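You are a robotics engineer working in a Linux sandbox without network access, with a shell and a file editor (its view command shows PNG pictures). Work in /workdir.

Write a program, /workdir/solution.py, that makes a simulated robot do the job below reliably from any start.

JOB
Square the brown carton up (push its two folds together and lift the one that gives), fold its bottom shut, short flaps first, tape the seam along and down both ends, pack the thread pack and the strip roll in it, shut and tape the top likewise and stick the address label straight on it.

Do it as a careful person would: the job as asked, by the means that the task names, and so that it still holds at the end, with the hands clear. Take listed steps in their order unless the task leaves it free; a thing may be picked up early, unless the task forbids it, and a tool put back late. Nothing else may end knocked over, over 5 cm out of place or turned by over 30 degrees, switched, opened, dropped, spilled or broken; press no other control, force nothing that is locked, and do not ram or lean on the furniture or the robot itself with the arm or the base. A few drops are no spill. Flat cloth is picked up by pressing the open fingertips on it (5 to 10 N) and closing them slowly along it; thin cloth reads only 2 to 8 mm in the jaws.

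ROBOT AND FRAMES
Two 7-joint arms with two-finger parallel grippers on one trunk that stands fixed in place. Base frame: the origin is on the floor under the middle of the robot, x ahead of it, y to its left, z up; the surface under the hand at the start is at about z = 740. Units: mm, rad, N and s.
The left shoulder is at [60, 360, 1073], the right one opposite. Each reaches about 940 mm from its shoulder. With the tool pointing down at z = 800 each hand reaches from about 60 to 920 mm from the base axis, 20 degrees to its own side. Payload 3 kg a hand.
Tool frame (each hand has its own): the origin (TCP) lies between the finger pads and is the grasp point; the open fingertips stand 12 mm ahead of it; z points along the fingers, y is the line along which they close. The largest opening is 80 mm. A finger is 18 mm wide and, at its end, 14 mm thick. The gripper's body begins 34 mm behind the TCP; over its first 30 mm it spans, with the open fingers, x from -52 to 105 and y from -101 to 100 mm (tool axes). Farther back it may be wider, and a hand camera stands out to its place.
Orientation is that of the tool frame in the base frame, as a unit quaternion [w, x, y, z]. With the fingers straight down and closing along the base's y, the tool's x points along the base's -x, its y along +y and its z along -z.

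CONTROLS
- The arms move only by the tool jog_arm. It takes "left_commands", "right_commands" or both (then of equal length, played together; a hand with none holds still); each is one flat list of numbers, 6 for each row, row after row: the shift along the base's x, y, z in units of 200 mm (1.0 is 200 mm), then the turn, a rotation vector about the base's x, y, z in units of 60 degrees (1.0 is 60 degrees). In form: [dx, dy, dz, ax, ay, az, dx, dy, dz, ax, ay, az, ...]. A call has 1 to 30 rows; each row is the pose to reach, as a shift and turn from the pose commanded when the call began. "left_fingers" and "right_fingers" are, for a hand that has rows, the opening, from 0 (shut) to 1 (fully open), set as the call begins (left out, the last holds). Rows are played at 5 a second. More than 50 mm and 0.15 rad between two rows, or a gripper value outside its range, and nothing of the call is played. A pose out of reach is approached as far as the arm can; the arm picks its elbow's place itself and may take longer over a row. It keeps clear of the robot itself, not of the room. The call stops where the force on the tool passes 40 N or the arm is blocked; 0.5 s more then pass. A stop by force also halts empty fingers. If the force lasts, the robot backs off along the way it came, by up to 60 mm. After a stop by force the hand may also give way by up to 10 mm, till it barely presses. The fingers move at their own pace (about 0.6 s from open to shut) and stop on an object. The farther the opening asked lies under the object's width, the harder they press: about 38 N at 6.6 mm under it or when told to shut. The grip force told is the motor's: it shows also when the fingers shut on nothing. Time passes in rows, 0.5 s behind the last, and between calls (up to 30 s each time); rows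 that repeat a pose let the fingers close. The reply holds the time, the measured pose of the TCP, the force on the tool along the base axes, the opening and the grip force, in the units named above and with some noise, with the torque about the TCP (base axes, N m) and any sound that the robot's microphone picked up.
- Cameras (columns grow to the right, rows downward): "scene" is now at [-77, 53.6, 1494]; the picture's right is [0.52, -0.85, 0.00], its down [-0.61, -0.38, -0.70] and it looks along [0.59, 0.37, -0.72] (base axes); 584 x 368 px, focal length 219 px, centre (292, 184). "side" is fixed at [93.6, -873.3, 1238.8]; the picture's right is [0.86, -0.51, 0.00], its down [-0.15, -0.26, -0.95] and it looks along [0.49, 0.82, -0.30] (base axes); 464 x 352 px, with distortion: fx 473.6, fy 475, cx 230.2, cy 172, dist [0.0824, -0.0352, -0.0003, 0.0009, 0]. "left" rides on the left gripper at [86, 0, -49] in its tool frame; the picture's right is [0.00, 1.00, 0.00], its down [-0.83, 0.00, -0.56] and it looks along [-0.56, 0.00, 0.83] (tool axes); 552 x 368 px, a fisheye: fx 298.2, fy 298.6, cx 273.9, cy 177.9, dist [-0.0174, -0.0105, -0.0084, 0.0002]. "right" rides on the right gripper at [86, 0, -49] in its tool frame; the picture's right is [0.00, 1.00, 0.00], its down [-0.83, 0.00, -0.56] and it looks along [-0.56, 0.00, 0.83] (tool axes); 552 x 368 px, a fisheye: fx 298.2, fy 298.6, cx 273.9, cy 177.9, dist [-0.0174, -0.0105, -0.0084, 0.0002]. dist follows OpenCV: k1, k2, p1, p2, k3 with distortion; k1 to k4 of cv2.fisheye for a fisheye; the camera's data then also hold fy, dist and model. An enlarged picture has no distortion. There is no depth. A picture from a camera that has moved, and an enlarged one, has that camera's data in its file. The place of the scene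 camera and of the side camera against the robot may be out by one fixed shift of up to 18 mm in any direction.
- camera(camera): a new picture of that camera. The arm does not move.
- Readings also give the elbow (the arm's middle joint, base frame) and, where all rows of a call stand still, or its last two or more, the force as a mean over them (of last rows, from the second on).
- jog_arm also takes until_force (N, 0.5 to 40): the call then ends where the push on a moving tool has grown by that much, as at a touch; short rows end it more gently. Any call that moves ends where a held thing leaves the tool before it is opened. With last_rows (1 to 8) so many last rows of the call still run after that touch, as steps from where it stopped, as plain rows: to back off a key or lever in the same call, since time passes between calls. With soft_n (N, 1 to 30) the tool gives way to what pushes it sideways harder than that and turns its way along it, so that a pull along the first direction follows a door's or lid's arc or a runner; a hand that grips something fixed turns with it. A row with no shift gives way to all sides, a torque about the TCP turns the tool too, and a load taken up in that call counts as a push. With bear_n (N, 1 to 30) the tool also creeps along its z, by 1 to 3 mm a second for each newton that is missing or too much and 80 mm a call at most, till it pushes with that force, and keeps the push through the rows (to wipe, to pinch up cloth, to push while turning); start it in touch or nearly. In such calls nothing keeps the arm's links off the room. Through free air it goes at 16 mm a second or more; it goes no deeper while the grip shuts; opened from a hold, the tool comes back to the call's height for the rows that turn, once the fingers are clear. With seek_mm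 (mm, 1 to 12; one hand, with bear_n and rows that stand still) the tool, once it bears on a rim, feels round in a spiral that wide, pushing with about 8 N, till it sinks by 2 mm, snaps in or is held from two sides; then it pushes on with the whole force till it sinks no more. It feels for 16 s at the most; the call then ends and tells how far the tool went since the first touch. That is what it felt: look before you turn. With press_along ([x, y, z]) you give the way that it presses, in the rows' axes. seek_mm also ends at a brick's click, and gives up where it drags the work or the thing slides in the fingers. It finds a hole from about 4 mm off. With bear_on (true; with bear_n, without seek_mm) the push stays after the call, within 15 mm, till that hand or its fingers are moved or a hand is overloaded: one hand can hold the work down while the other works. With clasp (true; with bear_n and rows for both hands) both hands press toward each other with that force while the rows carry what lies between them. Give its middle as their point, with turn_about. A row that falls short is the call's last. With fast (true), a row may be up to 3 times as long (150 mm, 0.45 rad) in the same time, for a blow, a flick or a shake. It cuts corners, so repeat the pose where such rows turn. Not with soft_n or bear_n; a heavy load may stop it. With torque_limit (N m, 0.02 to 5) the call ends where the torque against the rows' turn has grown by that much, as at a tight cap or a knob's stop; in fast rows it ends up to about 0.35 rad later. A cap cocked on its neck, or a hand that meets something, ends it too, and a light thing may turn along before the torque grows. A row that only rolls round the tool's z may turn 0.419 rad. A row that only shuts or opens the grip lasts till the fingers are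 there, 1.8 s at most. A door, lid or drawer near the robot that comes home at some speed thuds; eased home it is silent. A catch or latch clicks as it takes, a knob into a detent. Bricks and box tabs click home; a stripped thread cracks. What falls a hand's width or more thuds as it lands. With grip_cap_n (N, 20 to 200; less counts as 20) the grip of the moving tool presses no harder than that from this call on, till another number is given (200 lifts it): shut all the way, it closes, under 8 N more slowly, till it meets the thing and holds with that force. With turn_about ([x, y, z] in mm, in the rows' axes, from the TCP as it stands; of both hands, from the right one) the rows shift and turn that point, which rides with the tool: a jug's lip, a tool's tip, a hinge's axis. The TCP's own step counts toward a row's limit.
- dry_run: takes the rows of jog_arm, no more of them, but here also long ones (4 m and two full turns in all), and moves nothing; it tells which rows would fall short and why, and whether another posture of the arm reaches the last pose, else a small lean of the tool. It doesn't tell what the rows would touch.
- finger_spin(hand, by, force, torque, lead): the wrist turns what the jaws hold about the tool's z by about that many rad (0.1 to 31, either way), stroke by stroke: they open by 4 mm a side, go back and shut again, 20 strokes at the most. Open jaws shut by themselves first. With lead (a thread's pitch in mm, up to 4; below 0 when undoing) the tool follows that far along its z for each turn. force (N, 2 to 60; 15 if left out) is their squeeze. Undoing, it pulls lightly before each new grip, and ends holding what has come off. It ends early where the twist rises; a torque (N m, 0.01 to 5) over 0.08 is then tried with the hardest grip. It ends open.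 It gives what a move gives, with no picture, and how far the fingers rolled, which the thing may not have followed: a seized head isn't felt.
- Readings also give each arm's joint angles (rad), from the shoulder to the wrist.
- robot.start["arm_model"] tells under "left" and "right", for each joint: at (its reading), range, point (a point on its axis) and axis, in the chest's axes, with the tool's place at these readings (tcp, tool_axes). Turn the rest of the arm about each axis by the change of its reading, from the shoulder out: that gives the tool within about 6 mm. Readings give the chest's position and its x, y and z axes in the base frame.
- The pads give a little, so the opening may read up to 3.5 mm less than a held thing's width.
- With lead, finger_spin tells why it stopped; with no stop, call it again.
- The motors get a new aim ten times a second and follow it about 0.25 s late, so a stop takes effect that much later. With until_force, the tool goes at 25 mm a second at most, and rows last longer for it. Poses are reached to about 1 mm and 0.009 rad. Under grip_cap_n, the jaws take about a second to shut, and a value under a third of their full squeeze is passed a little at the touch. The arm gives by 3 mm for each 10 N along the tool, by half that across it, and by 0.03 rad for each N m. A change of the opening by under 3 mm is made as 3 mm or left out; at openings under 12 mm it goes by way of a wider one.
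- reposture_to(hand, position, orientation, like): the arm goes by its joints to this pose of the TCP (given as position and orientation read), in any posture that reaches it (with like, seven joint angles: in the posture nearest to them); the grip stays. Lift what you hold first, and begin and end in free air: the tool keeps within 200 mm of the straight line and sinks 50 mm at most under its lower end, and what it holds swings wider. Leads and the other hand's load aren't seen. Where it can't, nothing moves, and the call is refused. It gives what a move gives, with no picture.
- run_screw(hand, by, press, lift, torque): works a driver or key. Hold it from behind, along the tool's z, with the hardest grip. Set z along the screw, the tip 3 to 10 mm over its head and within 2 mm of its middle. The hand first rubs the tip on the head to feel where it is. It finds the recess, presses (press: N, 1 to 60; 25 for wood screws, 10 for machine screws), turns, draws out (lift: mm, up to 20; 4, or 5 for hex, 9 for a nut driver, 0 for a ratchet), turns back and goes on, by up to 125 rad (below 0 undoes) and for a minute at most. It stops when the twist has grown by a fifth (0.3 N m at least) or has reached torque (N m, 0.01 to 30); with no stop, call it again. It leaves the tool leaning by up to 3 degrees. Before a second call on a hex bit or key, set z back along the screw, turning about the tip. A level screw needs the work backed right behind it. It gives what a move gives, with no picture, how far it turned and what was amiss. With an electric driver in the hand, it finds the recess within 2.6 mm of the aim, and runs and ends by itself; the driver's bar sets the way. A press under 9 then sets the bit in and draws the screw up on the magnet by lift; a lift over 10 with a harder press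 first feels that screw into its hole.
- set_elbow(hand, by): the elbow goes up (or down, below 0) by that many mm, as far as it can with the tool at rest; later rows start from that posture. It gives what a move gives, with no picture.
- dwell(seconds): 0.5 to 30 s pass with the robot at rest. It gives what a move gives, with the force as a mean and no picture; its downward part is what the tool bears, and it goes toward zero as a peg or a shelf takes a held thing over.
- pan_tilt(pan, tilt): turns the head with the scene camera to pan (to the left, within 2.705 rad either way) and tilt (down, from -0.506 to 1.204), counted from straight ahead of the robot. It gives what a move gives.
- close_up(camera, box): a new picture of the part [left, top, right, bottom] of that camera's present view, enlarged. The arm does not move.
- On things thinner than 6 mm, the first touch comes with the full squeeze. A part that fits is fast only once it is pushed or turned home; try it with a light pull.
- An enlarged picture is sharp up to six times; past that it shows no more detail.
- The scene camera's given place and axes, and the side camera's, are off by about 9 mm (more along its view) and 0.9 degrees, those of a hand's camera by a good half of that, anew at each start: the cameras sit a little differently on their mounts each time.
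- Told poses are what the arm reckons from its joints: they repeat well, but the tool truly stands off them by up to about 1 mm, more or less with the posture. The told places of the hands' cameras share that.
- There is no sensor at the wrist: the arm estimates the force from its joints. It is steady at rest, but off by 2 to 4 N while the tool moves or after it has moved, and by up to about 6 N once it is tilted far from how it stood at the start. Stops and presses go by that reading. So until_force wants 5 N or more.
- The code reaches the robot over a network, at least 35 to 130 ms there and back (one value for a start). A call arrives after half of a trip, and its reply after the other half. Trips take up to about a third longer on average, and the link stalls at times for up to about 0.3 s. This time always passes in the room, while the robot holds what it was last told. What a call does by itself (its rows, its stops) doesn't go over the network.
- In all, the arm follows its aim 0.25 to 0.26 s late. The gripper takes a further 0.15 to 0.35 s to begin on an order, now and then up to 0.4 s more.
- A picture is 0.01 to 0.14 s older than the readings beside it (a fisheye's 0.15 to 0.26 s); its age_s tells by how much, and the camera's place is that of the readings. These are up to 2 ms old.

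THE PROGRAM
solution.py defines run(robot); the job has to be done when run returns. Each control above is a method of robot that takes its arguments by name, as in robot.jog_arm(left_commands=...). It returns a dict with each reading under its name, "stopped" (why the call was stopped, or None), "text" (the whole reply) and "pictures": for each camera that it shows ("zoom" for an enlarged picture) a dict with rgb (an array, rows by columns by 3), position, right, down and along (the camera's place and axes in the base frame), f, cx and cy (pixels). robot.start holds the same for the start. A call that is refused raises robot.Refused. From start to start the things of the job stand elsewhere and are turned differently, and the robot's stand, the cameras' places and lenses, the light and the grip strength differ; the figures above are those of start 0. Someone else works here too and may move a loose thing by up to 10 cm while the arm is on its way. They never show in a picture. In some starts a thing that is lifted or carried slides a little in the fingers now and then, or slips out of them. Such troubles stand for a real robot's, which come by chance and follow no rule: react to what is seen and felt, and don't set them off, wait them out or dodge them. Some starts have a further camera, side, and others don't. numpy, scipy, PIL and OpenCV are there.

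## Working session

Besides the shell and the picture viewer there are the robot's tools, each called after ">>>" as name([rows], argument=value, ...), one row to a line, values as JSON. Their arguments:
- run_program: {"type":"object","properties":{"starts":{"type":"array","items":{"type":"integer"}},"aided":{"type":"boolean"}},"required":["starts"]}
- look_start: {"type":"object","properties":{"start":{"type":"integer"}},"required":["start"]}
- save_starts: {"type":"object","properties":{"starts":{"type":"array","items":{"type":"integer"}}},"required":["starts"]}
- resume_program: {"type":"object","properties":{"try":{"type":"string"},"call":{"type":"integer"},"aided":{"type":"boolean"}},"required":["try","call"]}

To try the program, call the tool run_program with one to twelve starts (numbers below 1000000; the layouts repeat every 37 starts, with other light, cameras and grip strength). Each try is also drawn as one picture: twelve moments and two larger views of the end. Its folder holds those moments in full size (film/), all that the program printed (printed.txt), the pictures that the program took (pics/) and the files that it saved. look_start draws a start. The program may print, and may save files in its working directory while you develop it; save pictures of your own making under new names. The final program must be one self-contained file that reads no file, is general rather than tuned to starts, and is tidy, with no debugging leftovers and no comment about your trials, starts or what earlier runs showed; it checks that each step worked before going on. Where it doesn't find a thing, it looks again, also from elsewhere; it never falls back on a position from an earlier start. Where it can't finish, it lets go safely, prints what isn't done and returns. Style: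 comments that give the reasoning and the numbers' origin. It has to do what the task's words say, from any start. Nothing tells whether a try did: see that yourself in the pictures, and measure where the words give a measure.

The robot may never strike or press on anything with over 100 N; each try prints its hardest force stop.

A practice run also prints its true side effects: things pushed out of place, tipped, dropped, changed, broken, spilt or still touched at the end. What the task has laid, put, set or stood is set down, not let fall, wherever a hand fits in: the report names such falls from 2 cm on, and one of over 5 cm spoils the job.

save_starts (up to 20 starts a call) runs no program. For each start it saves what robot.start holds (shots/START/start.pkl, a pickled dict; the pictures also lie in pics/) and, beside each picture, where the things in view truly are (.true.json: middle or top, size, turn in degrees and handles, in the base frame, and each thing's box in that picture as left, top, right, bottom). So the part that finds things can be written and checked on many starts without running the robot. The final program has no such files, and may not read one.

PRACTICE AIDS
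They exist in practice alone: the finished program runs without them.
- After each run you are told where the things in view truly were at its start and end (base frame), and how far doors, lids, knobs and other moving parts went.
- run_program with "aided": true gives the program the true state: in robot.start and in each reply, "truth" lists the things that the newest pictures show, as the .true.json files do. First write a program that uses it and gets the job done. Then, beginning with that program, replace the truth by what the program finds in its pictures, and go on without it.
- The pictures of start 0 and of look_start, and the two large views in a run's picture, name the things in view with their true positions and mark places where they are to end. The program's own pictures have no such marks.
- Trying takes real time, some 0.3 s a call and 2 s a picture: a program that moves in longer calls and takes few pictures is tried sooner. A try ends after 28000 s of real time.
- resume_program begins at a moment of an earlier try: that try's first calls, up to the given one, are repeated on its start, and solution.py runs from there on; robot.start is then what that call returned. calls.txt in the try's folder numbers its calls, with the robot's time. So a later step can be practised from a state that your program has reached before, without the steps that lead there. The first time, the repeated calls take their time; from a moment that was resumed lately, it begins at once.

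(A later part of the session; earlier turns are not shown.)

>>> run_program(starts=[999,1001,1017,1020,1028,1031,1003,1004,1007,1010,1014,1023])

```text
start 999: the program ran to its end; ended at 1146 s after 596 calls; force stops 0; side effects: none; picture: runs/102_start999/film.png
truly, at the start (base frame, mm): brown carton middle [638.0, 61.0, 742.0], turned -74.0 degrees; thread pack middle [651.0, 403.0, 765.0], turned 15.0 degrees; brown carton inside top [600.0, 50.0, 813.0], turned -74.0 degrees; strip roll middle [630.0, 268.0, 765.0], turned 160.0 degrees; address label middle [785.0, 252.0, 815.0], turned -79.0 degrees; brown carton back bottom flap middle [599.0, -96.0, 751.0], turned to 0.0 degrees (shut 90.0, open 0.0); brown carton front bottom flap middle [560.0, 38.0, 742.0], turned to 0.0 degrees (shut 90.0, open 0.0); brown carton left bottom flap middle [555.0, 68.0, 748.0], turned to 0.0 degrees (shut 90.0, open 0.0); brown carton right bottom flap middle [611.0, -124.0, 744.0], turned to -0.0 degrees (shut 90.0, open 0.0); brown carton back wall middle [677.0, -73.0, 751.0], turned to 178.0 degrees (shut 90.0, open 0.0); brown carton left wall middle [629.0, 90.0, 748.0], turned to 2.0 degrees (shut 90.0, open 0.0); brown carton right wall middle [686.0, -102.0, 744.0], turned to 2.0 degrees (shut 90.0, open 0.0); brown carton back top flap middle [755.0, -50.0, 751.0], turned to 0.0 degrees (shut 90.0, open 0.0); brown carton left top flap middle [704.0, 112.0, 748.0], turned to 0.0 degrees (shut 90.0, open 0.0); brown carton front top flap middle [716.0, 84.0, 742.0], turned to 0.0 degrees (shut 90.0, open 0.0); label feeder middle [810.0, 257.0, 777.0], turned -79.0 degrees
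truly, at the end (base frame, mm): brown carton middle [450.0, 133.0, 787.0], turned 0.0 degrees; thread pack middle [491.0, 72.0, 772.0], turned -1.0 degrees; brown carton inside top [449.0, 61.0, 748.0], turned 0.0 degrees; strip roll middle [407.0, 49.0, 772.0], turned -20.0 degrees; address label middle [434.0, 88.0, 835.0], turned -90.0 degrees; brown carton front top flap middle [450.0, 97.0, 833.0], turned to 90.2 degrees (shut 90.0, open 0.0); brown carton left top flap middle [384.0, 61.0, 829.0], turned to 89.9 degrees (shut 90.0, open 0.0); brown carton right top flap middle [517.0, 60.0, 829.0], turned to 89.9 degrees (shut 90.0, open 0.0); brown carton back top flap middle [451.0, 25.0, 833.0], turned to 90.2 degrees (shut 90.0, open 0.0); brown carton left wall middle [349.0, 61.0, 787.0], turned to 89.1 degrees (shut 90.0, open 0.0); brown carton front bottom flap middle [450.0, 97.0, 742.0], turned to 90.0 degrees (shut 90.0, open 0.0); brown carton right wall middle [552.0, 61.0, 787.0], turned to 89.1 degrees (shut 90.0, open 0.0); brown carton left bottom flap middle [384.0, 61.0, 745.0], turned to 89.7 degrees (shut 90.0, open 0.0)
truly, parts that move: brown carton back bottom flap turns from 90 (shut) to 0 (open) degrees: 0 at the start, -0.1 to 90.6 on the way, 90 at the end; brown carton front bottom flap turns from 90 (shut) to 0 (open) degrees: 0 at the start, 0 to 90.4 on the way, 90 at the end; brown carton left bottom flap turns from 90 (shut) to 0 (open) degrees: 0 at the start, 0 to 163.2 on the way, 89.7 at the end; brown carton right bottom flap turns from 90 (shut) to 0 (open) degrees: -0 at the start, -0 to 168.5 on the way, 89.7 at the end; brown carton back wall turns from 90 (shut) to 0 (open) degrees: 178 at the start, 45.1 to 178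 on the way, 90.9 at the end; brown carton left wall turns from 90 (shut) to 0 (open) degrees: 2 at the start, 2 to 134.9 on the way, 89.1 at the end; brown carton right wall turns from 90 (shut) to 0 (open) degrees: 2 at the start, 2 to 134.9 on the way, 89.1 at the end; brown carton back top flap turns from 90 (shut) to 0 (open) degrees: 0 at the start, -97.5 to 90.4 on the way, 90.2 at the end
The carton is packed, taped and labelled.

start 1001: the program ran to its end; ended at 1178 s after 591 calls; force stops 0; side effects: none; picture: runs/102_start1001/film.png
truly, at the start (base frame, mm): thread pack middle [590.0, 222.0, 765.0], turned -59.0 degrees; brown carton inside top [516.0, 46.0, 813.0], turned -129.0 degrees; strip roll middle [719.0, 98.0, 765.0], turned 25.0 degrees; address label middle [749.0, 265.0, 815.0], turned -120.0 degrees; brown carton back top flap middle [523.0, -139.0, 751.0], turned to 0.0 degrees (shut 90.0, open 0.0); brown carton back wall middle [459.0, -88.0, 751.0], turned to 178.0 degrees (shut 90.0, open 0.0); brown carton right top flap middle [501.0, -160.0, 744.0], turned to -0.0 degrees (shut 90.0, open 0.0); brown carton right wall middle [440.0, -111.0, 744.0], turned to 2.0 degrees (shut 90.0, open 0.0); brown carton front top flap middle [610.0, -30.0, 742.0], turned to 0.0 degrees (shut 90.0, open 0.0); brown carton left top flap middle [626.0, -4.0, 748.0], turned to 0.0 degrees (shut 90.0, open 0.0); brown carton back bottom flap middle [396.0, -37.0, 751.0], turned to 0.0 degrees (shut 90.0, open 0.0); brown carton left wall middle [566.0, 45.0, 748.0], turned to 2.0 degrees (shut 90.0, open 0.0); brown carton right bottom flap middle [380.0, -63.0, 744.0], turned to -0.0 degrees (shut 90.0, open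 0.0); brown carton front bottom flap middle [484.0, 72.0, 742.0], turned to 0.0 degrees (shut 90.0, open 0.0); brown carton left bottom flap middle [506.0, 93.0, 748.0], turned to 0.0 degrees (shut 90.0, open 0.0); carton leaflet middle [894.0, -76.0, 873.0], turned -90.0 degrees
truly, at the end (base frame, mm): brown carton middle [450.0, 134.0, 787.0], turned 1.0 degrees; thread pack middle [491.0, 73.0, 772.0], turned 1.0 degrees; brown carton inside top [451.0, 62.0, 748.0], turned 1.0 degrees; strip roll middle [408.0, 50.0, 772.0], turned -139.0 degrees; address label middle [434.0, 92.0, 835.0], turned -89.0 degrees; brown carton front top flap middle [451.0, 98.0, 833.0], turned to 90.3 degrees (shut 90.0, open 0.0); brown carton left top flap middle [385.0, 61.0, 829.0], turned to 89.9 degrees (shut 90.0, open 0.0); brown carton right top flap middle [517.0, 63.0, 829.0], turned to 89.9 degrees (shut 90.0, open 0.0); brown carton back top flap middle [452.0, 26.0, 833.0], turned to 90.2 degrees (shut 90.0, open 0.0); brown carton left wall middle [349.0, 60.0, 787.0], turned to 89.9 degrees (shut 90.0, open 0.0); brown carton right wall middle [553.0, 63.0, 787.0], turned to 89.9 degrees (shut 90.0, open 0.0); brown carton left bottom flap middle [385.0, 61.0, 745.0], turned to 89.7 degrees (shut 90.0, open 0.0)
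truly, parts that move: brown carton back top flap turns from 90 (shut) to 0 (open) degrees: 0 at the start, -98.4 to 90.3 on the way, 90.2 at the end; brown carton back wall turns from 90 (shut) to 0 (open) degrees: 178 at the start, 45.5 to 178 on the way, 90.1 at the end; brown carton right top flap turns from 90 (shut) to 0 (open) degrees: -0 at the start, -0 to 112.2 on the way, 89.9 at the end; brown carton right wall turns from 90 (shut) to 0 (open) degrees: 2 at the start, 2 to 134.5 on the way, 89.9 at the end; brown carton front top flap turns from 90 (shut) to 0 (open) degrees: 0 at the start, -98.2 to 90.3 on the way, 90.3 at the end; brown carton left top flap turns from 90 (shut) to 0 (open) degrees: 0 at the start, 0 to 109.9 on the way, 89.9 at the end; brown carton back bottom flap turns from 90 (shut) to 0 (open) degrees: 0 at the start, -0.1 to 90.6 on the way, 90 at the end; brown carton left wall turns from 90 (shut) to 0 (open) degrees: 2 at the start, 2 to 134.5 on the way, 89.9 at the end
The carton is packed, taped and labelled.

start 1017: the program ran to its end; ended at 752 s after 391 calls; force stops 0; side effects: none; picture: runs/102_start1017/film.png
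truly, at the start (base frame, mm): brown carton middle [674.0, 71.0, 742.0], turned -91.0 degrees; thread pack middle [402.0, 239.0, 765.0], turned -134.0 degrees; brown carton inside top [635.0, 72.0, 813.0], turned -91.0 degrees; strip roll middle [729.0, 448.0, 765.0], turned -15.0 degrees; address label middle [711.0, 310.0, 815.0], turned -98.0 degrees; brown carton back wall middle [671.0, -69.0, 751.0], turned to 178.0 degrees (shut 90.0, open 0.0); brown carton back top flap middle [752.0, -71.0, 751.0], turned to 0.0 degrees (shut 90.0, open 0.0); brown carton right wall middle [670.0, -99.0, 744.0], turned to 2.0 degrees (shut 90.0, open 0.0); brown carton right top flap middle [748.0, -101.0, 744.0], turned to -0.0 degrees (shut 90.0, open 0.0); brown carton back bottom flap middle [590.0, -67.0, 751.0], turned to 0.0 degrees (shut 90.0, open 0.0); brown carton right bottom flap middle [593.0, -97.0, 744.0], turned to -0.0 degrees (shut 90.0, open 0.0); brown carton front top flap middle [756.0, 69.0, 742.0], turned to 0.0 degrees (shut 90.0, open 0.0); brown carton left wall middle [675.0, 101.0, 748.0], turned to 2.0 degrees (shut 90.0, open 0.0); brown carton left top flap middle [753.0, 99.0, 748.0], turned to 0.0 degrees (shut 90.0, open 0.0); brown carton front bottom flap middle [593.0, 73.0, 742.0], turned to 0.0 degrees (shut 90.0, open 0.0); brown carton left bottom flap middle [598.0, 103.0, 748.0], turned to 0.0 degrees (shut 90.0, open 0.0)
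truly, at the end (base frame, mm): brown carton middle [452.0, 132.0, 856.0], turned 180.0 degrees; thread pack middle [556.0, 396.0, 765.0], turned -179.0 degrees; brown carton inside top [452.0, 60.0, 896.0], turned 180.0 degrees; strip roll middle [729.0, 448.0, 765.0], turned -15.0 degrees; address label middle [711.0, 310.0, 815.0], turned -98.0 degrees; brown carton front bottom flap middle [452.0, 96.0, 902.0], turned to 90.6 degrees (shut 90.0, open 0.0); brown carton right bottom flap middle [385.0, 60.0, 896.0], turned to 93.4 degrees (shut 90.0, open 0.0); brown carton left bottom flap middle [518.0, 60.0, 895.0], turned to 95.0 degrees (shut 90.0, open 0.0); brown carton right wall middle [349.0, 60.0, 856.0], turned to 89.5 degrees (shut 90.0, open 0.0); brown carton back bottom flap middle [451.0, 24.0, 902.0], turned to 90.5 degrees (shut 90.0, open 0.0); brown carton front top flap middle [452.0, 131.0, 775.0], turned to 1.1 degrees (shut 90.0, open 0.0); brown carton left wall middle [553.0, 60.0, 856.0], turned to 89.5 degrees (shut 90.0, open 0.0); brown carton back wall middle [451.0, -12.0, 856.0], turned to 90.5 degrees (shut 90.0, open 0.0); orange border strip middle [612.0, -510.0, 751.0], turned -91.0 degrees; brown carton right top flap middle [349.0, 60.0, 779.0], turned to -0.0 degrees (shut 90.0, open 0.0)
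truly, parts that move: brown carton back wall turns from 90 (shut) to 0 (open) degrees: 178 at the start, 45.6 to 178 on the way, 90.5 at the end; brown carton back top flap turns from 90 (shut) to 0 (open) degrees: 0 at the start, -0.3 to 1.5 on the way, -0.2 at the end; brown carton right wall turns from 90 (shut) to 0 (open) degrees: 2 at the start, 2 to 134.5 on the way, 89.5 at the end; brown carton right top flap turns from 90 (shut) to 0 (open) degrees: -0 at the start, -0 to -0 on the way, -0 at the end; brown carton back bottom flap turns from 90 (shut) to 0 (open) degrees: 0 at the start, 0 to 90.5 on the way, 90.5 at the end; brown carton right bottom flap turns from 90 (shut) to 0 (open) degrees: -0 at the start, -0 to 161.7 on the way, 93.4 at the end; brown carton front top flap turns from 90 (shut) to 0 (open) degrees: 0 at the start, -0.6 to 1.2 on the way, 1.1 at the end; brown carton left wall turns from 90 (shut) to 0 (open) degrees: 2 at the start, 2 to 134.4 on the way, 89.5 at the end
Stopped: the roller is caught at the carton's edge. Not done: tape the bottom; turn the carton upright; spread the top's long flaps; pack the thread pack; pack the strip roll; fold the top shut; tape the top; stick the label on.

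start 1020: the program ran to its end; ended at 569 s after 315 calls; force stops 1, the hardest at 57 N; side effects: none; picture: runs/102_start1020/film.png
truly, at the start (base frame, mm): thread pack middle [664.0, 250.0, 765.0], turned -151.0 degrees; brown carton inside top [515.0, -1.0, 813.0], turned 169.0 degrees; strip roll middle [603.0, 389.0, 765.0], turned 79.0 degrees; address label middle [816.0, 273.0, 815.0], turned -96.0 degrees; brown carton left wall middle [537.0, -45.0, 748.0], turned to 2.0 degrees (shut 90.0, open 0.0); brown carton left top flap middle [523.0, -121.0, 748.0], turned to 0.0 degrees (shut 90.0, open 0.0); brown carton front top flap middle [492.0, -119.0, 742.0], turned to 0.0 degrees (shut 90.0, open 0.0); brown carton left bottom flap middle [552.0, 31.0, 748.0], turned to 0.0 degrees (shut 90.0, open 0.0); brown carton back wall middle [370.0, -13.0, 751.0], turned to 178.0 degrees (shut 90.0, open 0.0); brown carton front bottom flap middle [523.0, 40.0, 742.0], turned to 0.0 degrees (shut 90.0, open 0.0); brown carton back top flap middle [355.0, -92.0, 751.0], turned to 0.0 degrees (shut 90.0, open 0.0); brown carton back bottom flap middle [386.0, 67.0, 751.0], turned to 0.0 degrees (shut 90.0, open 0.0); brown carton right top flap middle [326.0, -83.0, 744.0], turned to -0.0 degrees (shut 90.0, open 0.0); brown carton right bottom flap middle [356.0, 69.0, 744.0], turned to -0.0 degrees (shut 90.0, open 0.0)
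truly, at the end (base frame, mm): brown carton middle [453.0, 131.0, 856.0], turned -179.0 degrees; thread pack middle [664.0, 249.0, 765.0], turned 135.0 degrees; brown carton inside top [454.0, 60.0, 896.0], turned -179.0 degrees; strip roll middle [603.0, 389.0, 765.0], turned 79.0 degrees; address label middle [816.0, 273.0, 815.0], turned -96.0 degrees; brown carton front bottom flap middle [453.0, 104.0, 925.0], turned to 49.9 degrees (shut 90.0, open 0.0); brown carton right bottom flap middle [386.0, 58.0, 899.0], turned to 89.4 degrees (shut 90.0, open 0.0); red tape gun middle [530.0, -164.0, 789.0], turned -74.0 degrees; brown carton left bottom flap middle [519.0, 62.0, 894.0], turned to 96.4 degrees (shut 90.0, open 0.0); brown carton right wall middle [350.0, 58.0, 856.0], turned to 88.5 degrees (shut 90.0, open 0.0); brown carton back bottom flap middle [451.0, 15.0, 925.0], turned to 49.9 degrees (shut 90.0, open 0.0); brown carton front top flap middle [453.0, 131.0, 775.0], turned to 0.9 degrees (shut 90.0, open 0.0); brown carton left wall middle [554.0, 61.0, 856.0], turned to 88.5 degrees (shut 90.0, open 0.0); brown carton back wall middle [452.0, -12.0, 856.0], turned to 91.5 degrees (shut 90.0, open 0.0); brown carton right top flap middle [350.0, 58.0, 779.0], turned to -0.1 degrees (shut 90.0, open 0.0)
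truly, parts that move: brown carton left wall turns from 90 (shut) to 0 (open) degrees: 2 at the start, 2 to 134.6 on the way, 88.5 at the end; brown carton left top flap turns from 90 (shut) to 0 (open) degrees: 0 at the start, 0 to 0 on the way, 0 at the end; brown carton front top flap turns from 90 (shut) to 0 (open) degrees: 0 at the start, -0.2 to 0.9 on the way, 0.9 at the end; brown carton left bottom flap turns from 90 (shut) to 0 (open) degrees: 0 at the start, 0 to 171.6 on the way, 96.4 at the end; brown carton back wall turns from 90 (shut) to 0 (open) degrees: 178 at the start, 45.4 to 178 on the way, 91.5 at the end; brown carton front bottom flap turns from 90 (shut) to 0 (open) degrees: 0 at the start, 0 to 90.3 on the way, 49.9 at the end; brown carton back top flap turns from 90 (shut) to 0 (open) degrees: 0 at the start, 0 to 1.8 on the way, 1.8 at the end; brown carton back bottom flap turns from 90 (shut) to 0 (open) degrees: 0 at the start, -0.1 to 90.3 on the way, 49.9 at the end
Stopped: stopped in row 5 (right hand): the force on the tool passed its limit at 57 N (the readings are from after the stop); the commanded pose is now the measured one. Not done: tape the bottom; turn the carton upright; spread the top's long flaps; pack the thread pack; pack the strip roll; fold the top shut; tape the top; stick the label on.

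start 1028: the program ran to its end; ended at 1231 s after 642 calls; force stops 0; side effects: none; picture: runs/102_start1028/film.png
truly, at the start (base frame, mm): thread pack middle [474.0, 316.0, 765.0], turned 138.0 degrees; brown carton inside top [746.0, 92.0, 813.0], turned 158.0 degrees; strip roll middle [669.0, 328.0, 765.0], turned 144.0 degrees; address label middle [760.0, 373.0, 815.0], turned -91.0 degrees; brown carton back top flap middle [572.0, 32.0, 751.0], turned to 0.0 degrees (shut 90.0, open 0.0); brown carton front top flap middle [702.0, -20.0, 742.0], turned to 0.0 degrees (shut 90.0, open 0.0); brown carton right top flap middle [545.0, 46.0, 744.0], turned to -0.0 degrees (shut 90.0, open 0.0); brown carton left top flap middle [731.0, -28.0, 748.0], turned to 0.0 degrees (shut 90.0, open 0.0); brown carton back wall middle [602.0, 107.0, 751.0], turned to 178.0 degrees (shut 90.0, open 0.0); brown carton right wall middle [574.0, 118.0, 744.0], turned to 2.0 degrees (shut 90.0, open 0.0); brown carton left wall middle [760.0, 44.0, 748.0], turned to 2.0 degrees (shut 90.0, open 0.0); brown carton back bottom flap middle [632.0, 183.0, 751.0], turned to 0.0 degrees (shut 90.0, open 0.0); brown carton right bottom flap middle [603.0, 190.0, 744.0], turned to -0.0 degrees (shut 90.0, open 0.0); brown carton front bottom flap middle [762.0, 131.0, 742.0], turned to 0.0 degrees (shut 90.0, open 0.0); brown carton left bottom flap middle [788.0, 116.0, 748.0], turned to 0.0 degrees (shut 90.0, open 0.0); carton leaflet middle [984.0, -5.0, 873.0], turned -90.0 degrees
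truly, at the end (base frame, mm): brown carton middle [445.0, 134.0, 787.0], turned 0.0 degrees; thread pack middle [486.0, 72.0, 772.0], turned -180.0 degrees; brown carton inside top [445.0, 62.0, 748.0], turned 0.0 degrees; strip roll middle [406.0, 50.0, 772.0], turned -19.0 degrees; address label middle [429.0, 92.0, 835.0], turned -90.0 degrees; brown carton front top flap middle [445.0, 98.0, 833.0], turned to 90.3 degrees (shut 90.0, open 0.0); brown carton left top flap middle [380.0, 62.0, 829.0], turned to 89.9 degrees (shut 90.0, open 0.0); brown carton right top flap middle [512.0, 62.0, 829.0], turned to 89.9 degrees (shut 90.0, open 0.0); brown carton back top flap middle [447.0, 26.0, 833.0], turned to 90.2 degrees (shut 90.0, open 0.0); brown carton left wall middle [344.0, 62.0, 787.0], turned to 89.2 degrees (shut 90.0, open 0.0); brown carton front bottom flap middle [445.0, 98.0, 742.0], turned to 90.0 degrees (shut 90.0, open 0.0); brown carton right wall middle [548.0, 62.0, 787.0], turned to 89.2 degrees (shut 90.0, open 0.0); brown carton left bottom flap middle [380.0, 62.0, 745.0], turned to 89.7 degrees (shut 90.0, open 0.0)
truly, parts that move: brown carton back top flap turns from 90 (shut) to 0 (open) degrees: 0 at the start, -97.7 to 90.3 on the way, 90.2 at the end; brown carton front top flap turns from 90 (shut) to 0 (open) degrees: 0 at the start, -98.6 to 90.3 on the way, 90.3 at the end; brown carton right top flap turns from 90 (shut) to 0 (open) degrees: -0 at the start, -0.1 to 114.3 on the way, 89.9 at the end; brown carton left top flap turns from 90 (shut) to 0 (open) degrees: 0 at the start, 0 to 109.5 on the way, 89.9 at the end; brown carton back wall turns from 90 (shut) to 0 (open) degrees: 178 at the start, 45.8 to 178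 on the way, 90.8 at the end; brown carton right wall turns from 90 (shut) to 0 (open) degrees: 2 at the start, 2 to 134.2 on the way, 89.2 at the end; brown carton left wall turns from 90 (shut) to 0 (open) degrees: 2 at the start, 2 to 134.2 on the way, 89.2 at the end; brown carton back bottom flap turns from 90 (shut) to 0 (open) degrees: 0 at the start, 0 to 90.6 on the way, 90 at the end
The carton is packed, taped and labelled.

start 1031: the program ran to its end; ended at 1161 s after 598 calls; force stops 0; side effects: none; picture: runs/102_start1031/film.png
truly, at the start (base frame, mm): thread pack middle [754.0, 388.0, 765.0], turned 20.0 degrees; brown carton inside top [688.0, 106.0, 813.0], turned -109.0 degrees; strip roll middle [545.0, 310.0, 765.0], turned -95.0 degrees; address label middle [927.0, 294.0, 815.0], turned -86.0 degrees; brown carton right bottom flap middle [597.0, -43.0, 744.0], turned to -0.0 degrees (shut 90.0, open 0.0); brown carton back bottom flap middle [603.0, -13.0, 751.0], turned to 0.0 degrees (shut 90.0, open 0.0); brown carton back wall middle [680.0, -40.0, 751.0], turned to 178.0 degrees (shut 90.0, open 0.0); brown carton front bottom flap middle [648.0, 119.0, 742.0], turned to 0.0 degrees (shut 90.0, open 0.0); brown carton back top flap middle [757.0, -66.0, 751.0], turned to 0.0 degrees (shut 90.0, open 0.0); brown carton left bottom flap middle [662.0, 146.0, 748.0], turned to 0.0 degrees (shut 90.0, open 0.0); brown carton left wall middle [735.0, 121.0, 748.0], turned to 2.0 degrees (shut 90.0, open 0.0); brown carton front top flap middle [802.0, 67.0, 742.0], turned to 0.0 degrees (shut 90.0, open 0.0); brown carton left top flap middle [808.0, 96.0, 748.0], turned to 0.0 degrees (shut 90.0, open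 0.0)
truly, at the end (base frame, mm): brown carton middle [442.0, 136.0, 787.0], turned 1.0 degrees; thread pack middle [485.0, 76.0, 772.0], turned 1.0 degrees; brown carton inside top [443.0, 64.0, 748.0], turned 1.0 degrees; strip roll middle [402.0, 52.0, 772.0], turned 115.0 degrees; address label middle [429.0, 93.0, 835.0], turned -89.0 degrees; brown carton front top flap middle [442.0, 100.0, 833.0], turned to 90.3 degrees (shut 90.0, open 0.0); brown carton left top flap middle [378.0, 63.0, 829.0], turned to 89.9 degrees (shut 90.0, open 0.0); brown carton back top flap middle [445.0, 28.0, 833.0], turned to 90.2 degrees (shut 90.0, open 0.0); brown carton left wall middle [342.0, 62.0, 787.0], turned to 89.1 degrees (shut 90.0, open 0.0); brown carton front bottom flap middle [442.0, 100.0, 742.0], turned to 90.0 degrees (shut 90.0, open 0.0); brown carton right wall middle [546.0, 65.0, 787.0], turned to 89.1 degrees (shut 90.0, open 0.0); brown carton left bottom flap middle [378.0, 63.0, 745.0], turned to 89.7 degrees (shut 90.0, open 0.0)
truly, parts that move: brown carton right bottom flap turns from 90 (shut) to 0 (open) degrees: -0 at the start, -0 to 160.4 on the way, 89.9 at the end; brown carton back bottom flap turns from 90 (shut) to 0 (open) degrees: 0 at the start, -0.1 to 90.6 on the way, 90 at the end; brown carton back wall turns from 90 (shut) to 0 (open) degrees: 178 at the start, 46 to 178 on the way, 90.9 at the end; brown carton front bottom flap turns from 90 (shut) to 0 (open) degrees: 0 at the start, 0 to 90.6 on the way, 90 at the end; brown carton back top flap turns from 90 (shut) to 0 (open) degrees: 0 at the start, -98.4 to 90.3 on the way, 90.2 at the end; brown carton left bottom flap turns from 90 (shut) to 0 (open) degrees: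 0 at the start, 0 to 171.1 on the way, 89.7 at the end; brown carton left wall turns from 90 (shut) to 0 (open) degrees: 2 at the start, 2 to 134 on the way, 89.1 at the end; brown carton front top flap turns from 90 (shut) to 0 (open) degrees: 0 at the start, -98.6 to 90.3 on the way, 90.3 at the end
The carton is packed, taped and labelled.

start 1003: the program ran to its end; ended at 662 s after 374 calls; force stops 0; side effects: none; picture: runs/102_start1003/film.png
truly, at the start (base frame, mm): brown carton middle [634.0, 28.0, 742.0], turned -112.0 degrees; thread pack middle [641.0, 269.0, 765.0], turned 51.0 degrees; brown carton inside top [597.0, 42.0, 813.0], turned -112.0 degrees; strip roll middle [637.0, 410.0, 765.0], turned -19.0 degrees; address label middle [779.0, 258.0, 815.0], turned -86.0 degrees; brown carton back bottom flap middle [507.0, -72.0, 751.0], turned to 0.0 degrees (shut 90.0, open 0.0); brown carton right bottom flap middle [499.0, -102.0, 744.0], turned to -0.0 degrees (shut 90.0, open 0.0); brown carton back wall middle [582.0, -102.0, 751.0], turned to 178.0 degrees (shut 90.0, open 0.0); brown carton front bottom flap middle [558.0, 58.0, 742.0], turned to 0.0 degrees (shut 90.0, open 0.0); brown carton back top flap middle [658.0, -132.0, 751.0], turned to 0.0 degrees (shut 90.0, open 0.0); brown carton left bottom flap middle [573.0, 84.0, 748.0], turned to 0.0 degrees (shut 90.0, open 0.0); brown carton left wall middle [645.0, 56.0, 748.0], turned to 2.0 degrees (shut 90.0, open 0.0); brown carton front top flap middle [710.0, -2.0, 742.0], turned to 0.0 degrees (shut 90.0, open 0.0); brown carton left top flap middle [717.0, 27.0, 748.0], turned to 0.0 degrees (shut 90.0, open 0.0); label feeder middle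 [805.0, 260.0, 777.0], turned -86.0 degrees
truly, at the end (base frame, mm): brown carton middle [450.0, 133.0, 856.0], turned -179.0 degrees; thread pack middle [767.0, 409.0, 765.0], turned 0.0 degrees; brown carton inside top [451.0, 61.0, 896.0], turned -179.0 degrees; strip roll middle [637.0, 410.0, 765.0], turned -19.0 degrees; address label middle [779.0, 258.0, 815.0], turned -86.0 degrees; brown carton front bottom flap middle [450.0, 105.0, 924.0], turned to 51.8 degrees (shut 90.0, open 0.0); brown carton right bottom flap middle [383.0, 58.0, 894.0], turned to 96.7 degrees (shut 90.0, open 0.0); brown carton left bottom flap middle [515.0, 64.0, 899.0], turned to 89.0 degrees (shut 90.0, open 0.0); brown carton right wall middle [347.0, 58.0, 856.0], turned to 88.2 degrees (shut 90.0, open 0.0); brown carton back bottom flap middle [448.0, 17.0, 924.0], turned to 51.9 degrees (shut 90.0, open 0.0); brown carton front top flap middle [450.0, 132.0, 775.0], turned to 0.8 degrees (shut 90.0, open 0.0); brown carton left wall middle [551.0, 63.0, 856.0], turned to 88.2 degrees (shut 90.0, open 0.0); brown carton back wall middle [449.0, -11.0, 856.0], turned to 91.8 degrees (shut 90.0, open 0.0); brown carton right top flap middle [347.0, 59.0, 779.0], turned to 0.0 degrees (shut 90.0, open 0.0); brown carton left top flap middle [550.0, 63.0, 779.0], turned to 1.4 degrees (shut 90.0, open 0.0)
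truly, parts that move: brown carton back bottom flap turns from 90 (shut) to 0 (open) degrees: 0 at the start, -0.2 to 90.2 on the way, 51.9 at the end; brown carton right bottom flap turns from 90 (shut) to 0 (open) degrees: -0 at the start, -0 to 172 on the way, 96.7 at the end; brown carton back wall turns from 90 (shut) to 0 (open) degrees: 178 at the start, 45.8 to 178 on the way, 91.8 at the end; brown carton front bottom flap turns from 90 (shut) to 0 (open) degrees: 0 at the start, 0 to 90.4 on the way, 51.8 at the end; brown carton back top flap turns from 90 (shut) to 0 (open) degrees: 0 at the start, -0.4 to 1 on the way, 0.8 at the end; brown carton left bottom flap turns from 90 (shut) to 0 (open) degrees: 0 at the start, 0 to 158.4 on the way, 89 at the end; brown carton left wall turns from 90 (shut) to 0 (open) degrees: 2 at the start, 2 to 134.2 on the way, 88.2 at the end; brown carton front top flap turns from 90 (shut) to 0 (open) degrees: 0 at the start, 0 to 1.7 on the way, 0.8 at the end
Stopped: the fallen tape gun isn't to be seen. Not done: tape the bottom; turn the carton upright; spread the top's long flaps; pack the thread pack; pack the strip roll; fold the top shut; tape the top; stick the label on.

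start 1004: the program ran to its end; ended at 1037 s after 541 calls; force stops 0; side effects: swap gun is still touched; picture: runs/102_start1004/film.png
truly, at the start (base frame, mm): brown carton middle [635.0, 34.0, 742.0], turned -87.0 degrees; thread pack middle [660.0, 242.0, 765.0], turned -135.0 degrees; brown carton inside top [595.0, 32.0, 813.0], turned -87.0 degrees; strip roll middle [649.0, 352.0, 765.0], turned -31.0 degrees; address label middle [835.0, 250.0, 815.0], turned -98.0 degrees; brown carton back wall middle [643.0, -106.0, 751.0], turned to 178.0 degrees (shut 90.0, open 0.0); brown carton back bottom flap middle [562.0, -111.0, 751.0], turned to 0.0 degrees (shut 90.0, open 0.0); brown carton right wall middle [644.0, -136.0, 744.0], turned to 2.0 degrees (shut 90.0, open 0.0); brown carton right bottom flap middle [567.0, -140.0, 744.0], turned to -0.0 degrees (shut 90.0, open 0.0); brown carton back top flap middle [724.0, -101.0, 751.0], turned to 0.0 degrees (shut 90.0, open 0.0); brown carton right top flap middle [722.0, -132.0, 744.0], turned to -0.0 degrees (shut 90.0, open 0.0); red tape gun middle [636.0, -409.0, 769.0], turned 35.0 degrees; brown carton front bottom flap middle [554.0, 29.0, 742.0], turned to 0.0 degrees (shut 90.0, open 0.0); brown carton left wall middle [633.0, 64.0, 748.0], turned to 2.0 degrees (shut 90.0, open 0.0); brown carton left bottom flap middle [556.0, 59.0, 748.0], turned to 0.0 degrees (shut 90.0, open 0.0); brown carton front top flap middle [716.0, 38.0, 742.0], turned to 0.0 degrees (shut 90.0, open 0.0)
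truly, at the end (base frame, mm): brown carton middle [450.0, 131.0, 787.0], turned 0.0 degrees; thread pack middle [490.0, 71.0, 766.0], turned -180.0 degrees; brown carton inside top [450.0, 60.0, 748.0], turned 0.0 degrees; strip roll middle [408.0, 49.0, 773.0], turned 163.0 degrees; address label middle [835.0, 250.0, 815.0], turned -98.0 degrees; red tape gun middle [630.0, -205.0, 1054.0], turned -174.0 degrees; brown carton front top flap middle [450.0, 105.0, 857.0], turned to 47.5 degrees (shut 90.0, open 0.0); brown carton back top flap middle [453.0, 15.0, 856.0], turned to 49.2 degrees (shut 90.0, open 0.0); brown carton right top flap middle [517.0, 59.0, 831.0], turned to 87.5 degrees (shut 90.0, open 0.0); brown carton left top flap middle [385.0, 60.0, 831.0], turned to 87.4 degrees (shut 90.0, open 0.0); brown carton back wall middle [453.0, -12.0, 787.0], turned to 91.1 degrees (shut 90.0, open 0.0); brown carton right wall middle [553.0, 60.0, 787.0], turned to 88.9 degrees (shut 90.0, open 0.0); brown carton left wall middle [349.0, 59.0, 787.0], turned to 88.9 degrees (shut 90.0, open 0.0); carton leaflet middle [950.0, -71.0, 873.0], turned -89.0 degrees; brown carton front bottom flap middle [450.0, 96.0, 742.0], turned to 90.2 degrees (shut 90.0, open 0.0); brown carton right bottom flap middle [517.0, 59.0, 746.0], turned to 89.9 degrees (shut 90.0, open 0.0)
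truly, parts that move: brown carton back wall turns from 90 (shut) to 0 (open) degrees: 178 at the start, 45.9 to 178 on the way, 91.1 at the end; brown carton back bottom flap turns from 90 (shut) to 0 (open) degrees: 0 at the start, 0 to 90.5 on the way, 90.2 at the end; brown carton right wall turns from 90 (shut) to 0 (open) degrees: 2 at the start, 2 to 134.1 on the way, 88.9 at the end; brown carton right bottom flap turns from 90 (shut) to 0 (open) degrees: -0 at the start, -0 to 161.2 on the way, 89.9 at the end; brown carton back top flap turns from 90 (shut) to 0 (open) degrees: 0 at the start, -98.2 to 90.3 on the way, 49.2 at the end; brown carton right top flap turns from 90 (shut) to 0 (open) degrees: -0 at the start, -0 to 111.4 on the way, 87.5 at the end; brown carton front bottom flap turns from 90 (shut) to 0 (open) degrees: 0 at the start, 0 to 90.6 on the way, 90.2 at the end; brown carton left wall turns from 90 (shut) to 0 (open) degrees: 2 at the start, 2 to 134.1 on the way, 88.9 at the end
Stopped: the right hand doesn't reach its pose. Not done: tape the top; stick the label on.
The right hand can't get clear: the right hand doesn't reach its pose

start 1007: the program ran to its end; ended at 987 s after 511 calls; force stops 1, the hardest at 40 N; side effects: none; picture: runs/102_start1007/film.png
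truly, at the start (base frame, mm): brown carton middle [690.0, -12.0, 742.0], turned -82.0 degrees; thread pack middle [696.0, 313.0, 765.0], turned -117.0 degrees; brown carton inside top [650.0, -17.0, 813.0], turned -82.0 degrees; strip roll middle [648.0, 175.0, 765.0], turned -115.0 degrees; address label middle [846.0, 242.0, 815.0], turned -95.0 degrees; brown carton back bottom flap middle [629.0, -162.0, 751.0], turned to 0.0 degrees (shut 90.0, open 0.0); brown carton right bottom flap middle [637.0, -191.0, 744.0], turned to -0.0 degrees (shut 90.0, open 0.0); brown carton back wall middle [710.0, -150.0, 751.0], turned to 178.0 degrees (shut 90.0, open 0.0); brown carton right wall middle [714.0, -180.0, 744.0], turned to 2.0 degrees (shut 90.0, open 0.0); brown carton front bottom flap middle [609.0, -23.0, 742.0], turned to 0.0 degrees (shut 90.0, open 0.0); brown carton left bottom flap middle [609.0, 7.0, 748.0], turned to 0.0 degrees (shut 90.0, open 0.0); brown carton back top flap middle [790.0, -138.0, 751.0], turned to 0.0 degrees (shut 90.0, open 0.0); red tape gun middle [732.0, -389.0, 769.0], turned 0.0 degrees; brown carton left wall middle [685.0, 18.0, 748.0], turned to 2.0 degrees (shut 90.0, open 0.0); brown carton front top flap middle [770.0, 0.0, 742.0], turned to 0.0 degrees (shut 90.0, open 0.0); brown carton left top flap middle [762.0, 29.0, 748.0], turned to 0.0 degrees (shut 90.0, open 0.0)
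truly, at the end (base frame, mm): brown carton middle [445.0, 141.0, 787.0], turned -2.0 degrees; thread pack middle [485.0, 79.0, 772.0], turned 179.0 degrees; brown carton inside top [442.0, 69.0, 748.0], turned -2.0 degrees; strip roll middle [401.0, 60.0, 773.0], turned 48.0 degrees; address label middle [846.0, 242.0, 815.0], turned -95.0 degrees; brown carton front top flap middle [444.0, 115.0, 857.0], turned to 47.4 degrees (shut 90.0, open 0.0); brown carton left top flap middle [377.0, 72.0, 831.0], turned to 87.4 degrees (shut 90.0, open 0.0); brown carton right top flap middle [510.0, 66.0, 831.0], turned to 87.6 degrees (shut 90.0, open 0.0); brown carton back top flap middle [443.0, 25.0, 856.0], turned to 49.5 degrees (shut 90.0, open 0.0); brown carton left wall middle [342.0, 73.0, 787.0], turned to 88.8 degrees (shut 90.0, open 0.0); brown carton front bottom flap middle [444.0, 105.0, 742.0], turned to 90.2 degrees (shut 90.0, open 0.0); brown carton right wall middle [545.0, 66.0, 787.0], turned to 88.8 degrees (shut 90.0, open 0.0); brown carton left bottom flap middle [378.0, 72.0, 746.0], turned to 89.9 degrees (shut 90.0, open 0.0)
truly, parts that move: brown carton back bottom flap turns from 90 (shut) to 0 (open) degrees: 0 at the start, -0.2 to 90.4 on the way, 90.2 at the end; brown carton right bottom flap turns from 90 (shut) to 0 (open) degrees: -0 at the start, -0 to 160.5 on the way, 89.8 at the end; brown carton back wall turns from 90 (shut) to 0 (open) degrees: 178 at the start, 45.5 to 178 on the way, 91.2 at the end; brown carton right wall turns from 90 (shut) to 0 (open) degrees: 2 at the start, 2 to 134.5 on the way, 88.8 at the end; brown carton front bottom flap turns from 90 (shut) to 0 (open) degrees: 0 at the start, 0 to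 90.4 on the way, 90.2 at the end; brown carton left bottom flap turns from 90 (shut) to 0 (open) degrees: 0 at the start, 0 to 170 on the way, 89.9 at the end; brown carton back top flap turns from 90 (shut) to 0 (open) degrees: 0 at the start, -97.9 to 90.3 on the way, 49.5 at the end; brown carton left wall turns from 90 (shut) to 0 (open) degrees: 2 at the start, 2 to 134.5 on the way, 88.8 at the end
Stopped: stopped in row 13 (left hand): the force on the tool passed its limit at 40 N (the readings are from after the stop); the commanded pose is now the measured one. Not done: tape the top; stick the label on.

start 1010: the program ran to its end; ended at 1143 s after 596 calls; force stops 0; side effects: none; picture: runs/102_start1010/film.png
truly, at the start (base frame, mm): brown carton middle [698.0, 28.0, 742.0], turned -114.0 degrees; thread pack middle [635.0, 248.0, 765.0], turned -116.0 degrees; brown carton inside top [662.0, 44.0, 813.0], turned -114.0 degrees; strip roll middle [763.0, 218.0, 765.0], turned 64.0 degrees; address label middle [773.0, 365.0, 815.0], turned -80.0 degrees; brown carton back wall middle [642.0, -100.0, 751.0], turned to 178.0 degrees (shut 90.0, open 0.0); brown carton back bottom flap middle [567.0, -67.0, 751.0], turned to 0.0 degrees (shut 90.0, open 0.0); brown carton right bottom flap middle [559.0, -96.0, 744.0], turned to -0.0 degrees (shut 90.0, open 0.0); brown carton back top flap middle [716.0, -132.0, 751.0], turned to 0.0 degrees (shut 90.0, open 0.0); brown carton front bottom flap middle [624.0, 61.0, 742.0], turned to 0.0 degrees (shut 90.0, open 0.0); label feeder middle [799.0, 369.0, 777.0], turned -80.0 degrees; brown carton left wall middle [711.0, 56.0, 748.0], turned to 2.0 degrees (shut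 90.0, open 0.0); brown carton left bottom flap middle [640.0, 87.0, 748.0], turned to 0.0 degrees (shut 90.0, open 0.0); brown carton front top flap middle [773.0, -5.0, 742.0], turned to 0.0 degrees (shut 90.0, open 0.0); brown carton left top flap middle [781.0, 25.0, 748.0], turned to 0.0 degrees (shut 90.0, open 0.0)
truly, at the end (base frame, mm): brown carton middle [455.0, 134.0, 787.0], turned -1.0 degrees; thread pack middle [494.0, 71.0, 772.0], turned 179.0 degrees; brown carton inside top [454.0, 62.0, 748.0], turned -1.0 degrees; strip roll middle [411.0, 50.0, 772.0], turned -102.0 degrees; address label middle [444.0, 93.0, 835.0], turned -90.0 degrees; brown carton front top flap middle [455.0, 98.0, 833.0], turned to 90.3 degrees (shut 90.0, open 0.0); brown carton left top flap middle [389.0, 63.0, 829.0], turned to 89.9 degrees (shut 90.0, open 0.0); brown carton right top flap middle [521.0, 61.0, 829.0], turned to 89.9 degrees (shut 90.0, open 0.0); brown carton back top flap middle [455.0, 26.0, 833.0], turned to 90.2 degrees (shut 90.0, open 0.0); brown carton left wall middle [353.0, 63.0, 787.0], turned to 89.6 degrees (shut 90.0, open 0.0); brown carton front bottom flap middle [455.0, 98.0, 742.0], turned to 90.0 degrees (shut 90.0, open 0.0); brown carton left bottom flap middle [389.0, 63.0, 745.0], turned to 89.7 degrees (shut 90.0, open 0.0)
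truly, parts that move: brown carton back wall turns from 90 (shut) to 0 (open) degrees: 178 at the start, 45.1 to 178 on the way, 90.4 at the end; brown carton back bottom flap turns from 90 (shut) to 0 (open) degrees: 0 at the start, -0.1 to 90.6 on the way, 90 at the end; brown carton right bottom flap turns from 90 (shut) to 0 (open) degrees: -0 at the start, -0 to 166.1 on the way, 89.9 at the end; brown carton back top flap turns from 90 (shut) to 0 (open) degrees: 0 at the start, -97.8 to 90.3 on the way, 90.2 at the end; brown carton front bottom flap turns from 90 (shut) to 0 (open) degrees: 0 at the start, 0 to 90.5 on the way, 90 at the end; brown carton left wall turns from 90 (shut) to 0 (open) degrees: 2 at the start, 2 to 134.9 on the way, 89.6 at the end; brown carton left bottom flap turns from 90 (shut) to 0 (open) degrees: 0 at the start, 0 to 164.1 on the way, 89.7 at the end; brown carton front top flap turns from 90 (shut) to 0 (open) degrees: 0 at the start, -97.8 to 90.3 on the way, 90.3 at the end
The carton is packed, taped and labelled.

start 1014: the program ran to its end; ended at 1302 s after 695 calls; force stops 0; side effects: none; picture: runs/102_start1014/film.png
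truly, at the start (base frame, mm): brown carton middle [565.0, 38.0, 742.0], turned -90.0 degrees; thread pack middle [479.0, 334.0, 765.0], turned -77.0 degrees; brown carton inside top [525.0, 38.0, 813.0], turned -90.0 degrees; strip roll middle [562.0, 255.0, 765.0], turned -103.0 degrees; address label middle [686.0, 256.0, 815.0], turned -78.0 degrees; brown carton back wall middle [565.0, -102.0, 751.0], turned to 178.0 degrees (shut 90.0, open 0.0); brown carton right wall middle [565.0, -132.0, 744.0], turned to 2.0 degrees (shut 90.0, open 0.0); brown carton back bottom flap middle [483.0, -102.0, 751.0], turned to 0.0 degrees (shut 90.0, open 0.0); brown carton right bottom flap middle [487.0, -132.0, 744.0], turned to -0.0 degrees (shut 90.0, open 0.0); brown carton back top flap middle [646.0, -102.0, 751.0], turned to 0.0 degrees (shut 90.0, open 0.0); carton leaflet middle [782.0, -50.0, 873.0], turned -92.0 degrees; brown carton right top flap middle [642.0, -132.0, 744.0], turned to -0.0 degrees (shut 90.0, open 0.0); brown carton front bottom flap middle [483.0, 38.0, 742.0], turned to 0.0 degrees (shut 90.0, open 0.0); brown carton left wall middle [565.0, 68.0, 748.0], turned to 2.0 degrees (shut 90.0, open 0.0); brown carton front top flap middle [646.0, 38.0, 742.0], turned to 0.0 degrees (shut 90.0, open 0.0); brown carton left bottom flap middle [487.0, 68.0, 748.0], turned to 0.0 degrees (shut 90.0, open 0.0)
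truly, at the end (base frame, mm): brown carton middle [441.0, 133.0, 787.0], turned 1.0 degrees; thread pack middle [483.0, 71.0, 772.0], turned 0.0 degrees; brown carton inside top [442.0, 61.0, 748.0], turned 1.0 degrees; strip roll middle [399.0, 49.0, 772.0], turned 109.0 degrees; address label middle [427.0, 88.0, 835.0], turned -89.0 degrees; brown carton front top flap middle [441.0, 97.0, 833.0], turned to 90.3 degrees (shut 90.0, open 0.0); brown carton left top flap middle [376.0, 61.0, 829.0], turned to 89.9 degrees (shut 90.0, open 0.0); brown carton right top flap middle [509.0, 61.0, 829.0], turned to 89.9 degrees (shut 90.0, open 0.0); brown carton back top flap middle [444.0, 25.0, 833.0], turned to 90.2 degrees (shut 90.0, open 0.0); brown carton left wall middle [341.0, 60.0, 787.0], turned to 89.1 degrees (shut 90.0, open 0.0); brown carton front bottom flap middle [441.0, 97.0, 742.0], turned to 90.0 degrees (shut 90.0, open 0.0); brown carton right wall middle [544.0, 62.0, 787.0], turned to 89.1 degrees (shut 90.0, open 0.0); label feeder middle [711.0, 261.0, 777.0], turned -78.0 degrees; orange border strip middle [562.0, -610.0, 751.0], turned -91.0 degrees; brown carton left bottom flap middle [376.0, 61.0, 745.0], turned to 89.7 degrees (shut 90.0, open 0.0)
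truly, parts that move: brown carton back wall turns from 90 (shut) to 0 (open) degrees: 178 at the start, 45.4 to 178 on the way, 90.9 at the end; brown carton right wall turns from 90 (shut) to 0 (open) degrees: 2 at the start, 2 to 134.6 on the way, 89.1 at the end; brown carton back bottom flap turns from 90 (shut) to 0 (open) degrees: 0 at the start, -0.1 to 90.6 on the way, 90 at the end; brown carton right bottom flap turns from 90 (shut) to 0 (open) degrees: -0 at the start, -0 to 161.2 on the way, 89.7 at the end; brown carton back top flap turns from 90 (shut) to 0 (open) degrees: 0 at the start, -97.8 to 90.3 on the way, 90.2 at the end; brown carton right top flap turns from 90 (shut) to 0 (open) degrees: -0 at the start, -0 to 114.9 on the way, 89.9 at the end; brown carton front bottom flap turns from 90 (shut) to 0 (open) degrees: 0 at the start, 0 to 90.5 on the way, 90 at the end; brown carton left wall turns from 90 (shut) to 0 (open) degrees: 2 at the start, 2 to 134.6 on the way, 89.1 at the end
The carton is packed, taped and labelled.

start 1023: the program ran to its end; ended at 1178 s after 630 calls; force stops 0; side effects: none; picture: runs/102_start1023/film.png
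truly, at the start (base frame, mm): brown carton middle [671.0, 47.0, 742.0], turned -82.0 degrees; thread pack middle [504.0, 389.0, 765.0], turned 107.0 degrees; brown carton inside top [632.0, 42.0, 813.0], turned -82.0 degrees; strip roll middle [456.0, 222.0, 765.0], turned 135.0 degrees; address label middle [706.0, 319.0, 815.0], turned -66.0 degrees; label feeder middle [730.0, 329.0, 777.0], turned -66.0 degrees; brown carton front bottom flap middle [590.0, 36.0, 742.0], turned to 0.0 degrees (shut 90.0, open 0.0); brown carton left bottom flap middle [590.0, 66.0, 748.0], turned to 0.0 degrees (shut 90.0, open 0.0); brown carton back bottom flap middle [610.0, -103.0, 751.0], turned to 0.0 degrees (shut 90.0, open 0.0); brown carton right bottom flap middle [618.0, -132.0, 744.0], turned to -0.0 degrees (shut 90.0, open 0.0); brown carton left wall middle [666.0, 77.0, 748.0], turned to 2.0 degrees (shut 90.0, open 0.0); brown carton back wall middle [691.0, -91.0, 751.0], turned to 178.0 degrees (shut 90.0, open 0.0); brown carton right wall middle [695.0, -121.0, 744.0], turned to 2.0 degrees (shut 90.0, open 0.0)
truly, at the end (base frame, mm): brown carton middle [449.0, 134.0, 787.0], turned 0.0 degrees; thread pack middle [491.0, 73.0, 772.0], turned 5.0 degrees; brown carton inside top [449.0, 62.0, 748.0], turned 0.0 degrees; strip roll middle [409.0, 49.0, 773.0], turned -10.0 degrees; address label middle [706.0, 319.0, 815.0], turned -66.0 degrees; brown carton front top flap middle [449.0, 107.0, 857.0], turned to 47.5 degrees (shut 90.0, open 0.0); brown carton left top flap middle [384.0, 62.0, 831.0], turned to 87.1 degrees (shut 90.0, open 0.0); brown carton right top flap middle [516.0, 61.0, 831.0], turned to 87.3 degrees (shut 90.0, open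 0.0); brown carton back top flap middle [451.0, 17.0, 856.0], turned to 49.4 degrees (shut 90.0, open 0.0); brown carton left wall middle [348.0, 62.0, 787.0], turned to 89.2 degrees (shut 90.0, open 0.0); brown carton front bottom flap middle [449.0, 98.0, 742.0], turned to 90.2 degrees (shut 90.0, open 0.0); orange border strip middle [612.0, -560.0, 751.0], turned -91.0 degrees; brown carton right wall middle [552.0, 62.0, 787.0], turned to 89.2 degrees (shut 90.0, open 0.0); brown carton left bottom flap middle [384.0, 62.0, 746.0], turned to 89.9 degrees (shut 90.0, open 0.0)
truly, parts that move: brown carton front bottom flap turns from 90 (shut) to 0 (open) degrees: 0 at the start, 0 to 90.5 on the way, 90.2 at the end; brown carton left bottom flap turns from 90 (shut) to 0 (open) degrees: 0 at the start, 0 to 163.7 on the way, 89.9 at the end; brown carton back bottom flap turns from 90 (shut) to 0 (open) degrees: 0 at the start, 0 to 90.6 on the way, 90.2 at the end; brown carton right bottom flap turns from 90 (shut) to 0 (open) degrees: -0 at the start, -0 to 166.8 on the way, 89.9 at the end; brown carton left wall turns from 90 (shut) to 0 (open) degrees: 2 at the start, 2 to 133.9 on the way, 89.2 at the end; brown carton back wall turns from 90 (shut) to 0 (open) degrees: 178 at the start, 46.1 to 178 on the way, 90.8 at the end; brown carton right wall turns from 90 (shut) to 0 (open) degrees: 2 at the start, 2 to 133.9 on the way, 89.2 at the end; brown carton back top flap turns from 90 (shut) to 0 (open) degrees: 0 at the start, -97.7 to 90.3 on the way, 49.4 at the end
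Stopped: the tape gun can't be picked up. Not done: tape the top; stick the label on.
```

```bash
cd /workdir; cp solution.py dev/final_v1.py; ls runs/102_start1020; ls runs/102_start1020/pics | tail -5; tail -32 runs/102_start1020/calls.txt | cut -c1-220
```

```text
calls.txt
film
film.png
pics
printed.txt
solution.py
340_right.png
345_scene.json
345_scene.png
349_right.json
349_right.png
284 513.5 s jog_arm
285 514.6 s dwell
286 514.6 s camera
287 517.4 s jog_arm
288 519.4 s jog_arm
289 523.6 s jog_arm
290 527.5 s jog_arm
291 530.9 s jog_arm
292 532.5 s jog_arm
293 533.2 s jog_arm
294 535.5 s reposture_to
295 537.9 s jog_arm
296 538.9 s dwell
297 539.0 s camera
298 541.5 s pan_tilt
299 542.2 s reposture_to
300 543.4 s reposture_to
301 544.5 s dwell
302 544.5 s camera
303 547.9 s reposture_to
304 549.5 s jog_arm
305 550.5 s dwell
306 550.6 s camera
307 555.0 s reposture_to
308 556.7 s jog_arm
309 558.3 s jog_arm
310 560.2 s jog_arm
311 561.1 s reposture_to
312 562.7 s jog_arm
313 564.7 s jog_arm
314 565.8 s jog_arm
315 569.1 s reposture_to
```

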